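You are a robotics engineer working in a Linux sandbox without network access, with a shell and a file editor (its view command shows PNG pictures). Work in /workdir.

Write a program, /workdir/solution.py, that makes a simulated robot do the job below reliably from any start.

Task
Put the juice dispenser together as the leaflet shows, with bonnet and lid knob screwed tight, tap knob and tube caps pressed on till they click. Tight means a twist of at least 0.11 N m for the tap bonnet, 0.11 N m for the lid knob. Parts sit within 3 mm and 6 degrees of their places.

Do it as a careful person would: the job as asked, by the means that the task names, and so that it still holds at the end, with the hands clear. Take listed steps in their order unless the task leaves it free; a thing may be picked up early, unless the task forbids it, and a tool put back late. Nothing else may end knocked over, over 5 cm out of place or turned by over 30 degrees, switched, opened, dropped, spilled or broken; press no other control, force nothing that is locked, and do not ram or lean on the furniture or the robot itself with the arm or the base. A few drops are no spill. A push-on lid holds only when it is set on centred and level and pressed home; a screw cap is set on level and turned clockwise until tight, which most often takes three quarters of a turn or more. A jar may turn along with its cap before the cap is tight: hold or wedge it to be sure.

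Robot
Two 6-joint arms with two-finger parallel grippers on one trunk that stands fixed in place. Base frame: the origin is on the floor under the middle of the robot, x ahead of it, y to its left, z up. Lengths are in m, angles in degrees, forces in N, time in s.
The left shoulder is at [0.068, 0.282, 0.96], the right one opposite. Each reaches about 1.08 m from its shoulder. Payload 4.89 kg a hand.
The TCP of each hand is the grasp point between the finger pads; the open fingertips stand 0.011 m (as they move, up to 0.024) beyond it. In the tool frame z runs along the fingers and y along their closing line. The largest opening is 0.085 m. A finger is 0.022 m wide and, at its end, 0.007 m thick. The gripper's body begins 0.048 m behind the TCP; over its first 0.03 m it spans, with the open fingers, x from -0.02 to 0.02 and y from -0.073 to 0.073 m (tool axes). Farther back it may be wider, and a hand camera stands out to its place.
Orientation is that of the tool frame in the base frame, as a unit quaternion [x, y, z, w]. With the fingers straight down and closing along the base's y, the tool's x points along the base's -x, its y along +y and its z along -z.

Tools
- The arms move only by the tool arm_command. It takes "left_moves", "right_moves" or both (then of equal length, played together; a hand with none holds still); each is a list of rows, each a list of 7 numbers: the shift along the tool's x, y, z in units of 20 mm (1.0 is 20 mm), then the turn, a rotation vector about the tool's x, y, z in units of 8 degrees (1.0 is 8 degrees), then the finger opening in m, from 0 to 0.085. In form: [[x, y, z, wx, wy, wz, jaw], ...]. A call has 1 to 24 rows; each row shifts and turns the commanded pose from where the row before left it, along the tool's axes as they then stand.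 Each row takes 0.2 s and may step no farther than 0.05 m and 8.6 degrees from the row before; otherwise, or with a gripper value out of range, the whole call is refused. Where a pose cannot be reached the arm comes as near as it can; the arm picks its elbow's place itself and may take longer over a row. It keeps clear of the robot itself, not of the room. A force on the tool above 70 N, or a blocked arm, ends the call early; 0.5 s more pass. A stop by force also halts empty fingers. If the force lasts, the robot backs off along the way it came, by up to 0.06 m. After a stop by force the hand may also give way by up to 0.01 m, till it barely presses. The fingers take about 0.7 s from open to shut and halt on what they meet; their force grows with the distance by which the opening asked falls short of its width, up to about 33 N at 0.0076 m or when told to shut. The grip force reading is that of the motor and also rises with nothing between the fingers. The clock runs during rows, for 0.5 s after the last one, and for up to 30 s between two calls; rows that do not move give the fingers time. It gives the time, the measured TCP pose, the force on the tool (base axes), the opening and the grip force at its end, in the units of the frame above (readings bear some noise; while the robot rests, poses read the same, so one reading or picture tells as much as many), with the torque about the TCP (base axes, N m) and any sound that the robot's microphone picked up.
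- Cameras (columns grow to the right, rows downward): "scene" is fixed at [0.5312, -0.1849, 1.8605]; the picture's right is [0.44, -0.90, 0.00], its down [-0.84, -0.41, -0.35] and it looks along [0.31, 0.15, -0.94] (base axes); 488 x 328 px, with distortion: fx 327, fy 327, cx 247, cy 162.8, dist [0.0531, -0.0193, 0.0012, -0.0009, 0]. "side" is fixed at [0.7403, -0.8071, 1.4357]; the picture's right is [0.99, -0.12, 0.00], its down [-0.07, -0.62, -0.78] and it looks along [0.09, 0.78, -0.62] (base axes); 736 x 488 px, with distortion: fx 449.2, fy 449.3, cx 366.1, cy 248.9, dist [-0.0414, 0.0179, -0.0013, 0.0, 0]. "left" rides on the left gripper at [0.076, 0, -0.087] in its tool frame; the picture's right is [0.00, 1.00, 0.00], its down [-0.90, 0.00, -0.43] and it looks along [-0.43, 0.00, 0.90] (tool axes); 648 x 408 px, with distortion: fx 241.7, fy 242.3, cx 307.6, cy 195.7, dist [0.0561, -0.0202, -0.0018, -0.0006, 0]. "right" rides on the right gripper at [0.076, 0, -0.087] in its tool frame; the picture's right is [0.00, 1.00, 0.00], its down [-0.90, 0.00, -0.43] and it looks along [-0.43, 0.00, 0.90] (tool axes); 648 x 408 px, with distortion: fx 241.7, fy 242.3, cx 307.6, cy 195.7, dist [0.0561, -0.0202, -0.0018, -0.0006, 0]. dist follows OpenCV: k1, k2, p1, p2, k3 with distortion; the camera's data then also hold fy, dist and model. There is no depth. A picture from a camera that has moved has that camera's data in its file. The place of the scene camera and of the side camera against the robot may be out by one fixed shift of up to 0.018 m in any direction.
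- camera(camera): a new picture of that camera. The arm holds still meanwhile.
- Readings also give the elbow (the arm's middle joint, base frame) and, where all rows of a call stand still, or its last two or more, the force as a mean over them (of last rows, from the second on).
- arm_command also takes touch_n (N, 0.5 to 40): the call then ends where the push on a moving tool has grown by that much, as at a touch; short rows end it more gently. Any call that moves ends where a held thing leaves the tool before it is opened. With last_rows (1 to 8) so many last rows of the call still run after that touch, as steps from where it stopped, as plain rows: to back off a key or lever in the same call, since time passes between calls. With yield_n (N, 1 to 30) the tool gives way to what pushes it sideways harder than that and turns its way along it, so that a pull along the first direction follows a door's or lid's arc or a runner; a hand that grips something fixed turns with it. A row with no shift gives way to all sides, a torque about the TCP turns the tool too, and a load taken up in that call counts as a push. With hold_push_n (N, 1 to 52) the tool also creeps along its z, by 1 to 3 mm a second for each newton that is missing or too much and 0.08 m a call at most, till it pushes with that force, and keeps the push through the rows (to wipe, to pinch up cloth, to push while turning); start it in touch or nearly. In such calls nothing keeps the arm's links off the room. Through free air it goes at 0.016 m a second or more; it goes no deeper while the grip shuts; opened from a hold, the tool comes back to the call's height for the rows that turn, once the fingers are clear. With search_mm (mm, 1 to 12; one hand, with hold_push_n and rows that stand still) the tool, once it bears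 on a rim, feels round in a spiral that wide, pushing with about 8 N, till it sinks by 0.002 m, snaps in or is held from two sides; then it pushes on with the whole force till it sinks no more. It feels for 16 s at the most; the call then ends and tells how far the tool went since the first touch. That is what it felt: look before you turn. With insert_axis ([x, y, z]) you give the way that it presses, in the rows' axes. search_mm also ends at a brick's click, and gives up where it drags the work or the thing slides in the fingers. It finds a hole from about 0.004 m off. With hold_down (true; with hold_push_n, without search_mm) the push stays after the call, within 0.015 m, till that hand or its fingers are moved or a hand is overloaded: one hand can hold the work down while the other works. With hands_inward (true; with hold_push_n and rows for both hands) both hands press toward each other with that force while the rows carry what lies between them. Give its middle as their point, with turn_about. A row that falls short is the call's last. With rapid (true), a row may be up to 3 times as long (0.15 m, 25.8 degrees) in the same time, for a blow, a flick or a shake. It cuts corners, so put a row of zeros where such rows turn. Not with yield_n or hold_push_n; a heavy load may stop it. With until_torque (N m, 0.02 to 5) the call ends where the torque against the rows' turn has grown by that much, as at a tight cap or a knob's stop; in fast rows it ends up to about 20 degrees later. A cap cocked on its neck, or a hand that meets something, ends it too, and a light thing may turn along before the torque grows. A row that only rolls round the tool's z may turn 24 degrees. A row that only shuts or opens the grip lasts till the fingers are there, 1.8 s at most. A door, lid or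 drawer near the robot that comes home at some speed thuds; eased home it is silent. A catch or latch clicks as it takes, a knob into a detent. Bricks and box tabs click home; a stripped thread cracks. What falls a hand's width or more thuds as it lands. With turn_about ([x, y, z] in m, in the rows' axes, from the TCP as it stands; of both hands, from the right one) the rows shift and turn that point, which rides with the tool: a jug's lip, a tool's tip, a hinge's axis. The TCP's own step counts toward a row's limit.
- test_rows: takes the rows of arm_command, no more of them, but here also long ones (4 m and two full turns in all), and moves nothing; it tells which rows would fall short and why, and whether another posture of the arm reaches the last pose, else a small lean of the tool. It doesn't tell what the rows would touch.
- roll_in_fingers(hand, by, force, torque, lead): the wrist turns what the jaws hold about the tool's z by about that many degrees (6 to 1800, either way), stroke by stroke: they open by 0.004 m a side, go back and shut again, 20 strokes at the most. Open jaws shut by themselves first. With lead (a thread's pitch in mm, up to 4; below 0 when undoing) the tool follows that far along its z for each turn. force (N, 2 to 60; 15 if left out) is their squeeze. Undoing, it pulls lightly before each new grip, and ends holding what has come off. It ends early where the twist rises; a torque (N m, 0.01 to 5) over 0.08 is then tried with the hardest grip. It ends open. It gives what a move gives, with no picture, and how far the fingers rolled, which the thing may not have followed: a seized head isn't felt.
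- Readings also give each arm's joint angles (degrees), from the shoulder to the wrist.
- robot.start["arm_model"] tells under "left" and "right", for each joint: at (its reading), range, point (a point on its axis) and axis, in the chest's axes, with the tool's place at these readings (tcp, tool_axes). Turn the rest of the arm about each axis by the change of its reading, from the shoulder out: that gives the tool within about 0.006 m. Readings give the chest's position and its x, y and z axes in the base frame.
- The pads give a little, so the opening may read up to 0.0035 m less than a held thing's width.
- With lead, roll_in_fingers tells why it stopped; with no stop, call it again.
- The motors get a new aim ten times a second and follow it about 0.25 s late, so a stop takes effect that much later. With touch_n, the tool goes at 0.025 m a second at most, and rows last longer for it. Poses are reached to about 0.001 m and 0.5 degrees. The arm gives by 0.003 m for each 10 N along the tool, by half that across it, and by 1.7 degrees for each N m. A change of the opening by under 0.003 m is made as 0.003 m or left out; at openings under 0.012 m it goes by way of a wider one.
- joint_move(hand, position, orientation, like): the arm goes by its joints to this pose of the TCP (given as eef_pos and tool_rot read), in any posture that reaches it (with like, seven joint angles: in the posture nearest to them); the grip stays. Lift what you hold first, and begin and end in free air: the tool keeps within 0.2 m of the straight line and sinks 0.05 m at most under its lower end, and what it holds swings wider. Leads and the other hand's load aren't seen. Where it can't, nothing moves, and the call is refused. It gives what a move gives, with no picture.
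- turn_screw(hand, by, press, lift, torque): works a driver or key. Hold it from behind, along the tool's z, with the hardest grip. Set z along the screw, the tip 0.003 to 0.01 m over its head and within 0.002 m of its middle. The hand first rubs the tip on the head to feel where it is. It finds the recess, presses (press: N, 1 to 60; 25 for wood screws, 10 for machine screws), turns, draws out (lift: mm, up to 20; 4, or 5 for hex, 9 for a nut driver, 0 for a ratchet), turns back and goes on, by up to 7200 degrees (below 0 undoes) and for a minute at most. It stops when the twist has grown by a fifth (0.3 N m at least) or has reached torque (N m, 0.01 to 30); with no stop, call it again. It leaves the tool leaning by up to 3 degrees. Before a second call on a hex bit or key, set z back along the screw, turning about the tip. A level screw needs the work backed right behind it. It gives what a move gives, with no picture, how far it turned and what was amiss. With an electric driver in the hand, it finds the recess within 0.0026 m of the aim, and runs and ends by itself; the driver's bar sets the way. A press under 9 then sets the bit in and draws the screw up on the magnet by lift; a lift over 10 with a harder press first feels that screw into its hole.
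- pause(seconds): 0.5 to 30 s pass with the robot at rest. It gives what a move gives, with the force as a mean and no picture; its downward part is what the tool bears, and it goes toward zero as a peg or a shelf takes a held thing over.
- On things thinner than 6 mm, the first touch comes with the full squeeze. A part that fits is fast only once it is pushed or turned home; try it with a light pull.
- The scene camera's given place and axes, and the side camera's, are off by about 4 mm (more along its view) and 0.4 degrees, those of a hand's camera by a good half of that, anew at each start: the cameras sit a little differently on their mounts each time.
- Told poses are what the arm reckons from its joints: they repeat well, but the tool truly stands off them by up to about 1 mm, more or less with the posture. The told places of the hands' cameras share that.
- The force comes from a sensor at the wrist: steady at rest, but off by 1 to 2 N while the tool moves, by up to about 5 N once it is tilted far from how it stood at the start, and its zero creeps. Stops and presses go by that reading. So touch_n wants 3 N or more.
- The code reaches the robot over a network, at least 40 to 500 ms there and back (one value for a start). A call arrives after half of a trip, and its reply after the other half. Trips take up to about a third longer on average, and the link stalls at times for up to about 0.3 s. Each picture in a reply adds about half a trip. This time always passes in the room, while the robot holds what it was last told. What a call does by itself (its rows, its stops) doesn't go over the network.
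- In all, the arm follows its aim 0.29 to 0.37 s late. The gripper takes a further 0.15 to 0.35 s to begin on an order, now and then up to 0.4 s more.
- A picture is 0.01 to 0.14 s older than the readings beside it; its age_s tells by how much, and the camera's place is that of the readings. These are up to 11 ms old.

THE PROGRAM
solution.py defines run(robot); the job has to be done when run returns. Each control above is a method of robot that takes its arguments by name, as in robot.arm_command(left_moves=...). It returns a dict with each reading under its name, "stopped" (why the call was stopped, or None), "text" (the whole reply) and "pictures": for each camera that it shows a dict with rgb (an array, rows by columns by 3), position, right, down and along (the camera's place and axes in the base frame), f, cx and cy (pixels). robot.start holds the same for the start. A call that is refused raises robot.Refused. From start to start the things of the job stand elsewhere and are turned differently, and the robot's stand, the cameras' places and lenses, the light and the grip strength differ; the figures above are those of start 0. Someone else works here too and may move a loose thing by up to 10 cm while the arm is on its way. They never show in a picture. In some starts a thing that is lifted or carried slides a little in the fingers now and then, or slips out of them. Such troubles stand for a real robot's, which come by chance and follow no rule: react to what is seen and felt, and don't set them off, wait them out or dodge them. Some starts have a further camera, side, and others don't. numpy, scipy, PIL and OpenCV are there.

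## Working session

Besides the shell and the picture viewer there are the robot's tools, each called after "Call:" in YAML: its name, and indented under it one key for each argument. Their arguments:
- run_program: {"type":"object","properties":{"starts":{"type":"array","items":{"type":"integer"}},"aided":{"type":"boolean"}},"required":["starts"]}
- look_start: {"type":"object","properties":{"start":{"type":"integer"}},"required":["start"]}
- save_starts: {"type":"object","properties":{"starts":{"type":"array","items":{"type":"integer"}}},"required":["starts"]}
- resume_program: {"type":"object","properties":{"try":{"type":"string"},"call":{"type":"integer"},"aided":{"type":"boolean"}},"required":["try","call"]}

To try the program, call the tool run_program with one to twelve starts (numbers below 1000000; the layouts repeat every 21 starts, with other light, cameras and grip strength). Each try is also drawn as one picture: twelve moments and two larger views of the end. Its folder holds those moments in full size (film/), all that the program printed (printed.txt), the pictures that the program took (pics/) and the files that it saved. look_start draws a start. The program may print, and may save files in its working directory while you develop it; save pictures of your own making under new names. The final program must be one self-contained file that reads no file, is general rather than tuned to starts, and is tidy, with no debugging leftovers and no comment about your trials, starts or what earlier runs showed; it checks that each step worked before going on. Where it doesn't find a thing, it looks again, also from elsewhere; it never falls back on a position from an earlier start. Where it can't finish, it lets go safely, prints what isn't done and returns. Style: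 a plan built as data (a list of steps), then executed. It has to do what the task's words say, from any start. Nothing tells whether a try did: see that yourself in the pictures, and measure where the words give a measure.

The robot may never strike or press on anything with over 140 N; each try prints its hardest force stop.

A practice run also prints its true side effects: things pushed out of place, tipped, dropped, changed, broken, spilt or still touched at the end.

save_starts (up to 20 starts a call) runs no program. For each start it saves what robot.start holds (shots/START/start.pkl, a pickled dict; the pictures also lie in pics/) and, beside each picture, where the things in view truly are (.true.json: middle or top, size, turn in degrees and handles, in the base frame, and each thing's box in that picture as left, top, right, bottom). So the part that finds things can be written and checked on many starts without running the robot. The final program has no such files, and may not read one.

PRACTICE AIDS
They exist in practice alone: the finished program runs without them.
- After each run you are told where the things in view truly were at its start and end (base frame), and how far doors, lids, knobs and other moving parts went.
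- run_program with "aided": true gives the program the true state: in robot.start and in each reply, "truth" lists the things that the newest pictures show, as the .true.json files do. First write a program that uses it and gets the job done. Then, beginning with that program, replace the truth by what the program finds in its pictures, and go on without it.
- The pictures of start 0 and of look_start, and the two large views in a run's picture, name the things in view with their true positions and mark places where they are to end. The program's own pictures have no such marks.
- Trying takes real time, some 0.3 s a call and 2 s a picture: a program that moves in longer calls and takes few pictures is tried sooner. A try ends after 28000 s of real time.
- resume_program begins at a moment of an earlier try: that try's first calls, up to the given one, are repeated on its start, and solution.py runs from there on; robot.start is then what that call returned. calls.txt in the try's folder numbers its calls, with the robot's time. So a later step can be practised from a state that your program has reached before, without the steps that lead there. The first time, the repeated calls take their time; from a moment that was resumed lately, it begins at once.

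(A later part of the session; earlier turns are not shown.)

Call:
run_program:
  starts: [95,96,97,98,99,100,101,102,103,104,105,106]
  aided: true

```text
start 95: the program ran to its end; ended at 1241 s after 683 calls; force stops 0; side effects: none; picture: runs/027_start95/film.png
truly, at the start (base frame, m): juice dispenser stand middle [0.78, 0.061, 0.803], turned -88.0 degrees; drip pan middle [0.719, -0.374, 0.75], turned -47.0 degrees; drip grate middle [0.72, -0.139, 0.756], turned -149.0 degrees; juice tank middle [0.863, 0.286, 0.807], turned -108.0 degrees; tap plunger middle [0.994, 0.079, 0.769], turned 100.0 degrees; ice tube middle [0.985, 0.519, 0.796], turned 140.0 degrees; fruit infuser middle [0.705, 0.438, 0.796], turned 91.0 degrees; tank lid middle [0.885, -0.167, 0.759], turned -78.0 degrees; tap bonnet middle [0.893, 0.454, 0.748], turned 123.0 degrees; tap knob middle [0.687, 0.185, 0.753], turned 153.0 degrees; ice tube cap middle [0.624, 0.537, 0.747], turned 167.0 degrees; fruit infuser cap middle [0.647, 0.265, 0.747], turned -67.0 degrees; lid knob middle [0.906, -0.314, 0.754], turned 57.0 degrees
truly, at the end (base frame, m): juice dispenser stand middle [0.732, 0.072, 0.803], turned -90.0 degrees; drip pan middle [0.645, 0.073, 0.762], turned -90.0 degrees; drip grate middle [0.645, 0.073, 0.771], turned -90.0 degrees; juice tank middle [0.742, 0.074, 0.919], turned -93.0 degrees; tap plunger middle [0.649, 0.079, 0.897], turned 135.0 degrees; ice tube middle [0.777, 0.106, 0.912], turned -149.0 degrees; fruit infuser middle [0.772, 0.037, 0.912], turned -19.0 degrees; tank lid middle [0.776, 0.072, 0.998], turned -53.0 degrees; tap bonnet middle [0.65, 0.079, 0.894], turned 88.0 degrees; tap knob middle [0.649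, 0.079, 0.929], turned 162.0 degrees; ice tube cap middle [0.777, 0.106, 0.967], turned 42.0 degrees; fruit infuser cap middle [0.772, 0.037, 0.967], turned -162.0 degrees; lid knob middle [0.776, 0.072, 1.02], turned 82.0 degrees
Trying to place the lid: the lid slipped out of the fingers
The dispenser is put together.

start 96: the program ran to its end; ended at 1474 s after 840 calls; force stops 0; side effects: none; picture: runs/027_start96/film.png
truly, at the start (base frame, m): juice dispenser stand middle [0.86, 0.119, 0.803], turned -77.0 degrees; drip pan middle [0.883, -0.337, 0.75], turned -81.0 degrees; drip grate middle [0.743, -0.29, 0.756], turned 7.0 degrees; juice tank middle [0.862, 0.322, 0.807], turned -79.0 degrees; tap plunger middle [0.663, 0.335, 0.769], turned 179.0 degrees; ice tube middle [0.993, 0.435, 0.796], turned -12.0 degrees; fruit infuser middle [0.882, 0.464, 0.796], turned -3.0 degrees; tank lid middle [0.75, -0.115, 0.759], turned 101.0 degrees; tap bonnet middle [0.723, 0.5, 0.748], turned -108.0 degrees; tap knob middle [0.586, 0.389, 0.753], turned 71.0 degrees; ice tube cap middle [0.658, 0.147, 0.747], turned -50.0 degrees; fruit infuser cap middle [0.623, 0.482, 0.747], turned -152.0 degrees; lid knob middle [1.011, -0.255, 0.754], turned -97.0 degrees
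truly, at the end (base frame, m): juice dispenser stand middle [0.752, 0.125, 0.803], turned -79.0 degrees; drip pan middle [0.667, 0.109, 0.762], turned -80.0 degrees; drip grate middle [0.667, 0.109, 0.771], turned 101.0 degrees; juice tank middle [0.764, 0.127, 0.919], turned -77.0 degrees; tap plunger middle [0.673, 0.107, 0.897], turned 155.0 degrees; ice tube middle [0.788, 0.167, 0.912], turned 80.0 degrees; fruit infuser middle [0.803, 0.099, 0.912], turned -93.0 degrees; tank lid middle [0.795, 0.134, 0.998], turned 47.0 degrees; tap bonnet middle [0.674, 0.106, 0.894], turned -136.0 degrees; tap knob middle [0.673, 0.107, 0.929], turned 38.0 degrees; ice tube cap middle [0.788, 0.167, 0.967], turned -92.0 degrees; fruit infuser cap middle [0.803, 0.099, 0.967], turned 104.0 degrees; lid knob middle [0.795, 0.134, 1.02], turned -62.0 degrees
Trying to place the tank: the tank is not where it was
Trying to straighten the tank: the tank does not come straight
The dispenser is put together.

start 97: the program ran to its end; ended at 1383 s after 740 calls; force stops 0; side effects: none; picture: runs/027_start97/film.png
truly, at the start (base frame, m): juice dispenser stand middle [0.833, 0.023, 0.803], turned 91.0 degrees; drip pan middle [0.707, -0.161, 0.75], turned -7.0 degrees; drip grate middle [0.706, -0.296, 0.756], turned 16.0 degrees; juice tank middle [0.973, 0.342, 0.807], turned -167.0 degrees; tap plunger middle [0.8, -0.127, 0.769], turned 56.0 degrees; ice tube middle [0.786, 0.318, 0.796], turned 13.0 degrees; fruit infuser middle [0.698, 0.171, 0.796], turned -172.0 degrees; tank lid middle [0.904, -0.251, 0.759], turned -55.0 degrees; tap bonnet middle [0.695, 0.374, 0.748], turned -6.0 degrees; tap knob middle [0.651, 0.044, 0.753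], turned 72.0 degrees; ice tube cap middle [0.688, 0.549, 0.747], turned -157.0 degrees; fruit infuser cap middle [0.694, 0.284, 0.747], turned 41.0 degrees; lid knob middle [0.787, -0.412, 0.754], turned 153.0 degrees
truly, at the end (base frame, m): juice dispenser stand middle [0.767, 0.126, 0.803], turned 94.0 degrees; drip pan middle [0.853, 0.132, 0.762], turned -87.0 degrees; drip grate middle [0.853, 0.131, 0.771], turned -87.0 degrees; juice tank middle [0.756, 0.125, 0.919], turned 93.0 degrees; tap plunger middle [0.849, 0.131, 0.897], turned 74.0 degrees; ice tube middle [0.726, 0.089, 0.912], turned -81.0 degrees; fruit infuser middle [0.722, 0.159, 0.912], turned 110.0 degrees; tank lid middle [0.724, 0.123, 0.998], turned -27.0 degrees; tap bonnet middle [0.849, 0.13, 0.894], turned 178.0 degrees; tap knob middle [0.849, 0.131, 0.929], turned 74.0 degrees; ice tube cap middle [0.726, 0.089, 0.967], turned 94.0 degrees; fruit infuser cap middle [0.722, 0.159, 0.967], turned -36.0 degrees; lid knob middle [0.724, 0.123, 1.02], turned -165.0 degrees
Trying to place the bonnet: the bonnet is not where it was
The dispenser is put together.

start 98: the program ran to its end; ended at 2365 s after 1281 calls; force stops 0; side effects: none; picture: runs/027_start98/film.png
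truly, at the start (base frame, m): juice dispenser stand middle [0.836, 0.025, 0.803], turned 86.0 degrees; drip pan middle [0.715, -0.18, 0.75], turned 130.0 degrees; drip grate middle [0.787, -0.313, 0.756], turned -179.0 degrees; juice tank middle [0.837, 0.276, 0.807], turned -82.0 degrees; tap plunger middle [0.668, -0.08, 0.769], turned 37.0 degrees; ice tube middle [1.007, 0.47, 0.796], turned 18.0 degrees; fruit infuser middle [0.669, 0.406, 0.796], turned 132.0 degrees; tank lid middle [0.976, -0.231, 0.759], turned 124.0 degrees; tap bonnet middle [0.639, 0.04, 0.748], turned 93.0 degrees; tap knob middle [0.653, 0.185, 0.753], turned -140.0 degrees; ice tube cap middle [0.611, 0.331, 0.747], turned 32.0 degrees; fruit infuser cap middle [0.675, 0.508, 0.747], turned 111.0 degrees; lid knob middle [0.809, -0.196, 0.754], turned 140.0 degrees
truly, at the end (base frame, m): juice dispenser stand middle [0.737, 0.128, 0.803], turned 89.0 degrees; drip pan middle [0.84, -0.133, 0.75], turned -104.0 degrees; drip grate middle [0.787, -0.313, 0.756], turned -179.0 degrees; juice tank middle [0.728, 0.127, 0.919], turned 89.0 degrees; tap plunger middle [0.82, 0.124, 0.897], turned 41.0 degrees; ice tube middle [0.695, 0.094, 0.912], turned -77.0 degrees; fruit infuser middle [0.697, 0.164, 0.912], turned 35.0 degrees; tank lid middle [0.695, 0.128, 0.998], turned 153.0 degrees; tap bonnet middle [0.82, 0.125, 0.894], turned -17.0 degrees; tap knob middle [0.82, 0.124, 0.929], turned -122.0 degrees; ice tube cap middle [0.695, 0.094, 0.967], turned -67.0 degrees; lid knob middle [0.695, 0.128, 1.02], turned 102.0 degrees
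Trying to position the stand: the bonnet slipped out of the fingers
Trying to place the pan: the pan slipped out of the fingers
Trying to place the pan: the left arm met something on its way
Trying to place the pan: the pan is not to be seen
Trying to place the pan: the pan slipped out of the fingers
Trying to place the ice tube: the ice tube slid in the fingers
Trying to place the infuser cap: the infuser cap does not enter its seat
The dispenser is put together.

start 99: the program ran to its end; ended at 1260 s after 640 calls; force stops 0; side effects: none; picture: runs/027_start99/film.png
truly, at the start (base frame, m): juice dispenser stand middle [0.8, 0.016, 0.803], turned -98.0 degrees; drip pan middle [0.7, -0.184, 0.75], turned 104.0 degrees; drip grate middle [0.784, -0.448, 0.756], turned -40.0 degrees; juice tank middle [1.003, 0.252, 0.807], turned -87.0 degrees; tap plunger middle [0.873, -0.156, 0.769], turned -63.0 degrees; ice tube middle [1.124, 0.389, 0.796], turned 155.0 degrees; fruit infuser middle [0.658, 0.279, 0.796], turned -89.0 degrees; tank lid middle [0.87, -0.278, 0.759], turned -98.0 degrees; tap bonnet middle [0.781, 0.366, 0.748], turned 87.0 degrees; tap knob middle [0.625, 0.327, 0.753], turned 100.0 degrees; ice tube cap middle [0.747, 0.276, 0.747], turned -104.0 degrees; fruit infuser cap middle [0.731, 0.174, 0.747], turned 26.0 degrees; lid knob middle [0.875, -0.434, 0.754], turned 154.0 degrees
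truly, at the end (base frame, m): juice dispenser stand middle [0.759, 0.137, 0.803], turned -101.0 degrees; drip pan middle [0.674, 0.153, 0.762], turned 79.0 degrees; drip grate middle [0.673, 0.153, 0.771], turned -101.0 degrees; juice tank middle [0.771, 0.135, 0.919], turned -103.0 degrees; tap plunger middle [0.68, 0.155, 0.897], turned -59.0 degrees; ice tube middle [0.81, 0.16, 0.912], turned -132.0 degrees; fruit infuser middle [0.794, 0.093, 0.912], turned 165.0 degrees; tank lid middle [0.802, 0.127, 0.998], turned -83.0 degrees; tap bonnet middle [0.68, 0.155, 0.894], turned 69.0 degrees; tap knob middle [0.68, 0.155, 0.929], turned 135.0 degrees; ice tube cap middle [0.81, 0.16, 0.967], turned 30.0 degrees; fruit infuser cap middle [0.794, 0.093, 0.967], turned 69.0 degrees; lid knob middle [0.802, 0.127, 1.02], turned -161.0 degrees
The dispenser is put together.

start 100: the program ran to its end; ended at 2041 s after 943 calls; force stops 0; side effects: none; picture: runs/027_start100/film.png
truly, at the start (base frame, m): juice dispenser stand middle [0.858, -0.177, 0.803], turned -100.0 degrees; drip pan middle [0.659, -0.342, 0.75], turned 157.0 degrees; drip grate middle [0.697, -0.654, 0.756], turned 145.0 degrees; juice tank middle [1.022, 0.03, 0.807], turned 86.0 degrees; tap plunger middle [0.876, -0.344, 0.769], turned 56.0 degrees; ice tube middle [0.896, 0.257, 0.796], turned -138.0 degrees; fruit infuser middle [0.707, 0.206, 0.796], turned 29.0 degrees; tank lid middle [0.815, -0.474, 0.759], turned -106.0 degrees; tap bonnet middle [0.802, 0.002, 0.748], turned 66.0 degrees; tap knob middle [0.642, -0.249, 0.753], turned -108.0 degrees; ice tube cap middle [0.728, 0.015, 0.747], turned -76.0 degrees; fruit infuser cap middle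 [0.808, 0.159, 0.747], turned -168.0 degrees; lid knob middle [0.639, -0.518, 0.754], turned 37.0 degrees
truly, at the end (base frame, m): juice dispenser stand middle [0.77, -0.144, 0.803], turned -103.0 degrees; drip pan middle [0.685, -0.123, 0.762], turned 77.0 degrees; drip grate middle [0.686, -0.123, 0.771], turned 76.0 degrees; juice tank middle [0.781, -0.145, 0.919], turned -105.0 degrees; tap plunger middle [0.691, -0.122, 0.897], turned 79.0 degrees; ice tube middle [0.821, -0.12, 0.912], turned -100.0 degrees; fruit infuser middle [0.803, -0.188, 0.912], turned -113.0 degrees; tank lid middle [0.812, -0.154, 0.998], turned -79.0 degrees; tap bonnet middle [0.692, -0.121, 0.894], turned 75.0 degrees; tap knob middle [0.651, -0.304, 0.753], turned -101.0 degrees; ice tube cap middle [0.821, -0.12, 0.967], turned -23.0 degrees; fruit infuser cap middle [0.803, -0.188, 0.967], turned 79.0 degrees; lid knob middle [0.812, -0.154, 1.02], turned 79.0 degrees
Trying to place the tap knob: the tap knob is not where it was
Trying to place the tap knob: the tap knob is not to be seen
Trying to place the tap knob: the tap knob is not to be seen
Trying to place the tap knob: the tap knob is not to be seen
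The dispenser is put together.

start 101: the program ran to its end; ended at 1710 s after 889 calls; force stops 0; side effects: none; picture: runs/027_start101/film.png
truly, at the start (base frame, m): juice dispenser stand middle [0.752, -0.157, 0.803], turned -97.0 degrees; drip pan middle [0.682, -0.329, 0.75], turned 180.0 degrees; drip grate middle [0.673, -0.467, 0.756], turned -107.0 degrees; juice tank middle [0.844, 0.074, 0.807], turned -51.0 degrees; tap plunger middle [0.938, -0.103, 0.769], turned 15.0 degrees; ice tube middle [0.673, 0.163, 0.796], turned 75.0 degrees; fruit infuser middle [0.99, 0.257, 0.796], turned 11.0 degrees; tank lid middle [0.863, -0.38, 0.759], turned -103.0 degrees; tap bonnet middle [0.953, 0.335, 0.748], turned 103.0 degrees; tap knob middle [0.661, 0.073, 0.753], turned -106.0 degrees; ice tube cap middle [0.851, 0.314, 0.747], turned -103.0 degrees; fruit infuser cap middle [0.713, 0.293, 0.747], turned 20.0 degrees; lid knob middle [0.912, -0.251, 0.754], turned 153.0 degrees
truly, at the end (base frame, m): juice dispenser stand middle [0.752, -0.157, 0.803], turned -97.0 degrees; drip pan middle [0.666, -0.147, 0.762], turned -97.0 degrees; drip grate middle [0.666, -0.147, 0.771], turned -97.0 degrees; juice tank middle [0.763, -0.16, 0.919], turned -95.0 degrees; tap plunger middle [0.671, -0.151, 0.897], turned 30.0 degrees; ice tube middle [0.8, -0.129, 0.912], turned 122.0 degrees; fruit infuser middle [0.793, -0.199, 0.912], turned 56.0 degrees; tank lid middle [0.796, -0.163, 0.998], turned -83.0 degrees; tap bonnet middle [0.671, -0.152, 0.894], turned 73.0 degrees; tap knob middle [0.671, -0.151, 0.929], turned -157.0 degrees; ice tube cap middle [0.8, -0.129, 0.967], turned -56.0 degrees; fruit infuser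 cap middle [0.793, -0.199, 0.967], turned 68.0 degrees; lid knob middle [0.796, -0.163, 1.02], turned 53.0 degrees
Trying to place the infuser cap: the infuser cap does not enter its seat
The dispenser is put together.

start 102: the program ran to its end; ended at 1649 s after 858 calls; force stops 0; side effects: none; picture: runs/027_start102/film.png
truly, at the start (base frame, m): juice dispenser stand middle [0.803, -0.042, 0.803], turned -88.0 degrees; drip pan middle [0.641, -0.193, 0.75], turned -179.0 degrees; drip grate middle [0.78, -0.45, 0.756], turned -9.0 degrees; juice tank middle [0.89, 0.181, 0.807], turned -89.0 degrees; tap plunger middle [0.735, 0.204, 0.769], turned 126.0 degrees; ice tube middle [1.019, 0.013, 0.796], turned -74.0 degrees; fruit infuser middle [0.954, 0.382, 0.796], turned 102.0 degrees; tank lid middle [0.827, -0.271, 0.759], turned 144.0 degrees; tap bonnet middle [0.66, 0.301, 0.748], turned -26.0 degrees; tap knob middle [0.966, 0.324, 0.753], turned -87.0 degrees; ice tube cap middle [0.802, 0.334, 0.747], turned 113.0 degrees; fruit infuser cap middle [0.726, 0.42, 0.747], turned -11.0 degrees; lid knob middle [0.633, -0.317, 0.754], turned 72.0 degrees
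truly, at the end (base frame, m): juice dispenser stand middle [0.744, -0.083, 0.803], turned -86.0 degrees; drip pan middle [0.658, -0.089, 0.762], turned 95.0 degrees; drip grate middle [0.658, -0.089, 0.771], turned 94.0 degrees; juice tank middle [0.755, -0.083, 0.919], turned -84.0 degrees; tap plunger middle [0.662, -0.093, 0.897], turned 95.0 degrees; ice tube middle [0.784, -0.045, 0.912], turned -6.0 degrees; fruit infuser middle [0.791, -0.116, 0.912], turned 25.0 degrees; tank lid middle [0.787, -0.08, 0.998], turned 174.0 degrees; tap bonnet middle [0.663, -0.093, 0.894], turned -45.0 degrees; tap knob middle [0.662, -0.093, 0.929], turned 137.0 degrees; ice tube cap middle [0.784, -0.045, 0.967], turned -9.0 degrees; fruit infuser cap middle [0.791, -0.116, 0.967], turned 28.0 degrees; lid knob middle [0.787, -0.08, 1.02], turned 102.0 degrees
Trying to place the pan: the pan is not where it was
Trying to place the ice cap: the ice cap slipped out of the fingers
The dispenser is put together.

start 103: the program ran to its end; ended at 1173 s after 650 calls; force stops 0; side effects: none; picture: runs/027_start103/film.png
truly, at the start (base frame, m): juice dispenser stand middle [0.804, -0.085, 0.803], turned -95.0 degrees; drip pan middle [0.655, -0.252, 0.75], turned 5.0 degrees; drip grate middle [0.727, -0.397, 0.756], turned -46.0 degrees; juice tank middle [0.867, 0.155, 0.807], turned -75.0 degrees; tap plunger middle [0.645, 0.063, 0.769], turned 100.0 degrees; ice tube middle [0.662, 0.176, 0.796], turned -94.0 degrees; fruit infuser middle [0.913, 0.442, 0.796], turned 40.0 degrees; tank lid middle [0.892, -0.321, 0.759], turned -82.0 degrees; tap bonnet middle [0.628, 0.315, 0.748], turned -172.0 degrees; tap knob middle [0.715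, 0.374, 0.753], turned -49.0 degrees; ice tube cap middle [0.785, 0.346, 0.747], turned 169.0 degrees; fruit infuser cap middle [0.952, 0.306, 0.747], turned 130.0 degrees; lid knob middle [0.63, -0.164, 0.754], turned 101.0 degrees
truly, at the end (base frame, m): juice dispenser stand middle [0.757, -0.107, 0.803], turned -93.0 degrees; drip pan middle [0.671, -0.102, 0.762], turned 86.0 degrees; drip grate middle [0.67, -0.102, 0.771], turned -94.0 degrees; juice tank middle [0.767, -0.109, 0.919], turned -92.0 degrees; tap plunger middle [0.674, -0.106, 0.897], turned 78.0 degrees; ice tube middle [0.801, -0.076, 0.912], turned -36.0 degrees; fruit infuser middle [0.799, -0.146, 0.912], turned 68.0 degrees; tank lid middle [0.8, -0.109, 0.998], turned -64.0 degrees; tap bonnet middle [0.675, -0.106, 0.894], turned 158.0 degrees; tap knob middle [0.674, -0.106, 0.929], turned -101.0 degrees; ice tube cap middle [0.801, -0.076, 0.967], turned 93.0 degrees; fruit infuser cap middle [0.799, -0.146, 0.967], turned 173.0 degrees; lid knob middle [0.8, -0.109, 1.02], turned 163.0 degrees
The dispenser is put together.

start 104: the program ran to its end; ended at 1621 s after 785 calls; force stops 0; side effects: none; picture: runs/027_start104/film.png
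truly, at the start (base frame, m): juice dispenser stand middle [0.85, -0.102, 0.803], turned -97.0 degrees; drip pan middle [0.674, -0.426, 0.75], turned -153.0 degrees; drip grate middle [0.658, -0.568, 0.756], turned -63.0 degrees; juice tank middle [0.96, 0.122, 0.807], turned 180.0 degrees; tap plunger middle [0.632, -0.121, 0.769], turned -65.0 degrees; ice tube middle [0.721, 0.337, 0.796], turned 164.0 degrees; fruit infuser middle [0.797, 0.303, 0.796], turned 138.0 degrees; tank lid middle [0.86, -0.355, 0.759], turned -92.0 degrees; tap bonnet middle [0.668, -0.022, 0.748], turned 171.0 degrees; tap knob middle [0.752, 0.146, 0.753], turned -94.0 degrees; ice tube cap middle [0.892, 0.309, 0.747], turned -3.0 degrees; fruit infuser cap middle [0.704, 0.089, 0.747], turned -56.0 degrees; lid knob middle [0.788, -0.476, 0.754], turned -111.0 degrees
truly, at the end (base frame, m): juice dispenser stand middle [0.761, -0.115, 0.803], turned -95.0 degrees; drip pan middle [0.676, -0.109, 0.762], turned -95.0 degrees; drip grate middle [0.676, -0.109, 0.771], turned -95.0 degrees; juice tank middle [0.773, -0.118, 0.919], turned -93.0 degrees; tap plunger middle [0.68, -0.113, 0.897], turned -75.0 degrees; ice tube middle [0.808, -0.086, 0.912], turned -154.0 degrees; fruit infuser middle [0.804, -0.155, 0.912], turned 180.0 degrees; tank lid middle [0.804, -0.12, 0.998], turned -77.0 degrees; tap bonnet middle [0.681, -0.113, 0.894], turned 167.0 degrees; tap knob middle [0.68, -0.113, 0.929], turned -121.0 degrees; ice tube cap middle [0.808, -0.086, 0.967], turned 39.0 degrees; fruit infuser cap middle [0.804, -0.155, 0.967], turned -59.0 degrees; lid knob middle [0.804, -0.12, 1.02], turned -81.0 degrees
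Trying to place the pan: the pan is not where it was
The dispenser is put together.

start 105: the program ran to its end; ended at 1824 s after 851 calls; force stops 0; side effects: none; picture: runs/027_start105/film.png
truly, at the start (base frame, m): juice dispenser stand middle [0.852, -0.007, 0.803], turned -89.0 degrees; drip pan middle [0.733, -0.386, 0.75], turned 119.0 degrees; drip grate middle [0.941, -0.382, 0.756], turned -4.0 degrees; juice tank middle [0.83, 0.199, 0.807], turned 85.0 degrees; tap plunger middle [0.706, -0.208, 0.769], turned 74.0 degrees; ice tube middle [1.006, 0.322, 0.796], turned 8.0 degrees; fruit infuser middle [0.862, 0.47, 0.796], turned 44.0 degrees; tank lid middle [0.922, -0.235, 0.759], turned -65.0 degrees; tap bonnet middle [0.665, 0.24, 0.748], turned 170.0 degrees; tap knob middle [0.664, 0.038, 0.753], turned 99.0 degrees; ice tube cap middle [0.717, 0.328, 0.747], turned -77.0 degrees; fruit infuser cap middle [0.643, 0.301, 0.747], turned -76.0 degrees; lid knob middle [0.854, -0.417, 0.754], turned 80.0 degrees
truly, at the end (base frame, m): juice dispenser stand middle [0.754, 0.12, 0.803], turned -94.0 degrees; drip pan middle [0.667, 0.126, 0.762], turned 86.0 degrees; drip grate middle [0.668, 0.126, 0.771], turned 86.0 degrees; juice tank middle [0.765, 0.119, 0.919], turned -96.0 degrees; tap plunger middle [0.673, 0.128, 0.897], turned 92.0 degrees; ice tube middle [0.801, 0.149, 0.912], turned 88.0 degrees; fruit infuser middle [0.794, 0.08, 0.912], turned -77.0 degrees; tank lid middle [0.798, 0.115, 0.998], turned -42.0 degrees; tap bonnet middle [0.673, 0.128, 0.894], turned 130.0 degrees; tap knob middle [0.673, 0.128, 0.929], turned 102.0 degrees; ice tube cap middle [0.801, 0.149, 0.967], turned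 -174.0 degrees; fruit infuser cap middle [0.794, 0.08, 0.967], turned -175.0 degrees; lid knob middle [0.798, 0.115, 1.02], turned 134.0 degrees
Trying to position the stand: the stand is not where it was
Trying to place the pan: the pan does not sit in its place
The dispenser is put together.

start 106: the program ran to its end; ended at 2319 s after 993 calls; force stops 0; side effects: none; picture: runs/027_start106/film.png
truly, at the start (base frame, m): juice dispenser stand middle [0.778, -0.258, 0.803], turned 78.0 degrees; drip pan middle [0.62, -0.419, 0.75], turned -22.0 degrees; drip grate middle [0.611, -0.685, 0.756], turned 36.0 degrees; juice tank middle [0.869, -0.073, 0.807], turned 67.0 degrees; tap plunger middle [0.714, -0.002, 0.769], turned -94.0 degrees; ice tube middle [0.832, 0.077, 0.796], turned 68.0 degrees; fruit infuser middle [0.691, -0.097, 0.796], turned 173.0 degrees; tank lid middle [0.761, -0.553, 0.759], turned -20.0 degrees; tap bonnet middle [0.674, 0.073, 0.748], turned -10.0 degrees; tap knob middle [0.701, 0.136, 0.753], turned 14.0 degrees; ice tube cap middle [0.961, 0.171, 0.747], turned -171.0 degrees; fruit infuser cap middle [0.756, 0.289, 0.747], turned 71.0 degrees; lid knob middle [0.627, -0.54, 0.754], turned -163.0 degrees
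truly, at the end (base frame, m): juice dispenser stand middle [0.761, -0.239, 0.803], turned 78.0 degrees; drip pan middle [0.845, -0.256, 0.762], turned 79.0 degrees; drip grate middle [0.846, -0.256, 0.771], turned -101.0 degrees; juice tank middle [0.751, -0.236, 0.919], turned 78.0 degrees; tap plunger middle [0.842, -0.254, 0.897], turned -122.0 degrees; ice tube middle [0.693, 0.095, 0.76], turned -147.0 degrees; fruit infuser middle [0.727, -0.194, 0.912], turned -62.0 degrees; tank lid middle [0.719, -0.229, 0.998], turned 13.0 degrees; tap bonnet middle [0.842, -0.255, 0.894], turned 92.0 degrees; tap knob middle [0.842, -0.254, 0.929], turned -15.0 degrees; ice tube cap middle [0.961, 0.171, 0.747], turned -171.0 degrees; fruit infuser cap middle [0.727, -0.194, 0.967], turned 102.0 degrees; lid knob middle [0.719, -0.229, 1.02], turned -130.0 degrees
Trying to place the ice tube: the ice tube slipped out of the fingers
Trying to place the ice tube: no hand can get at the ice tube
Trying to place the ice tube: the ice tube did not stay where it was put
Trying to place the ice tube: no hand can get at the ice tube
The dispenser is put together.
```

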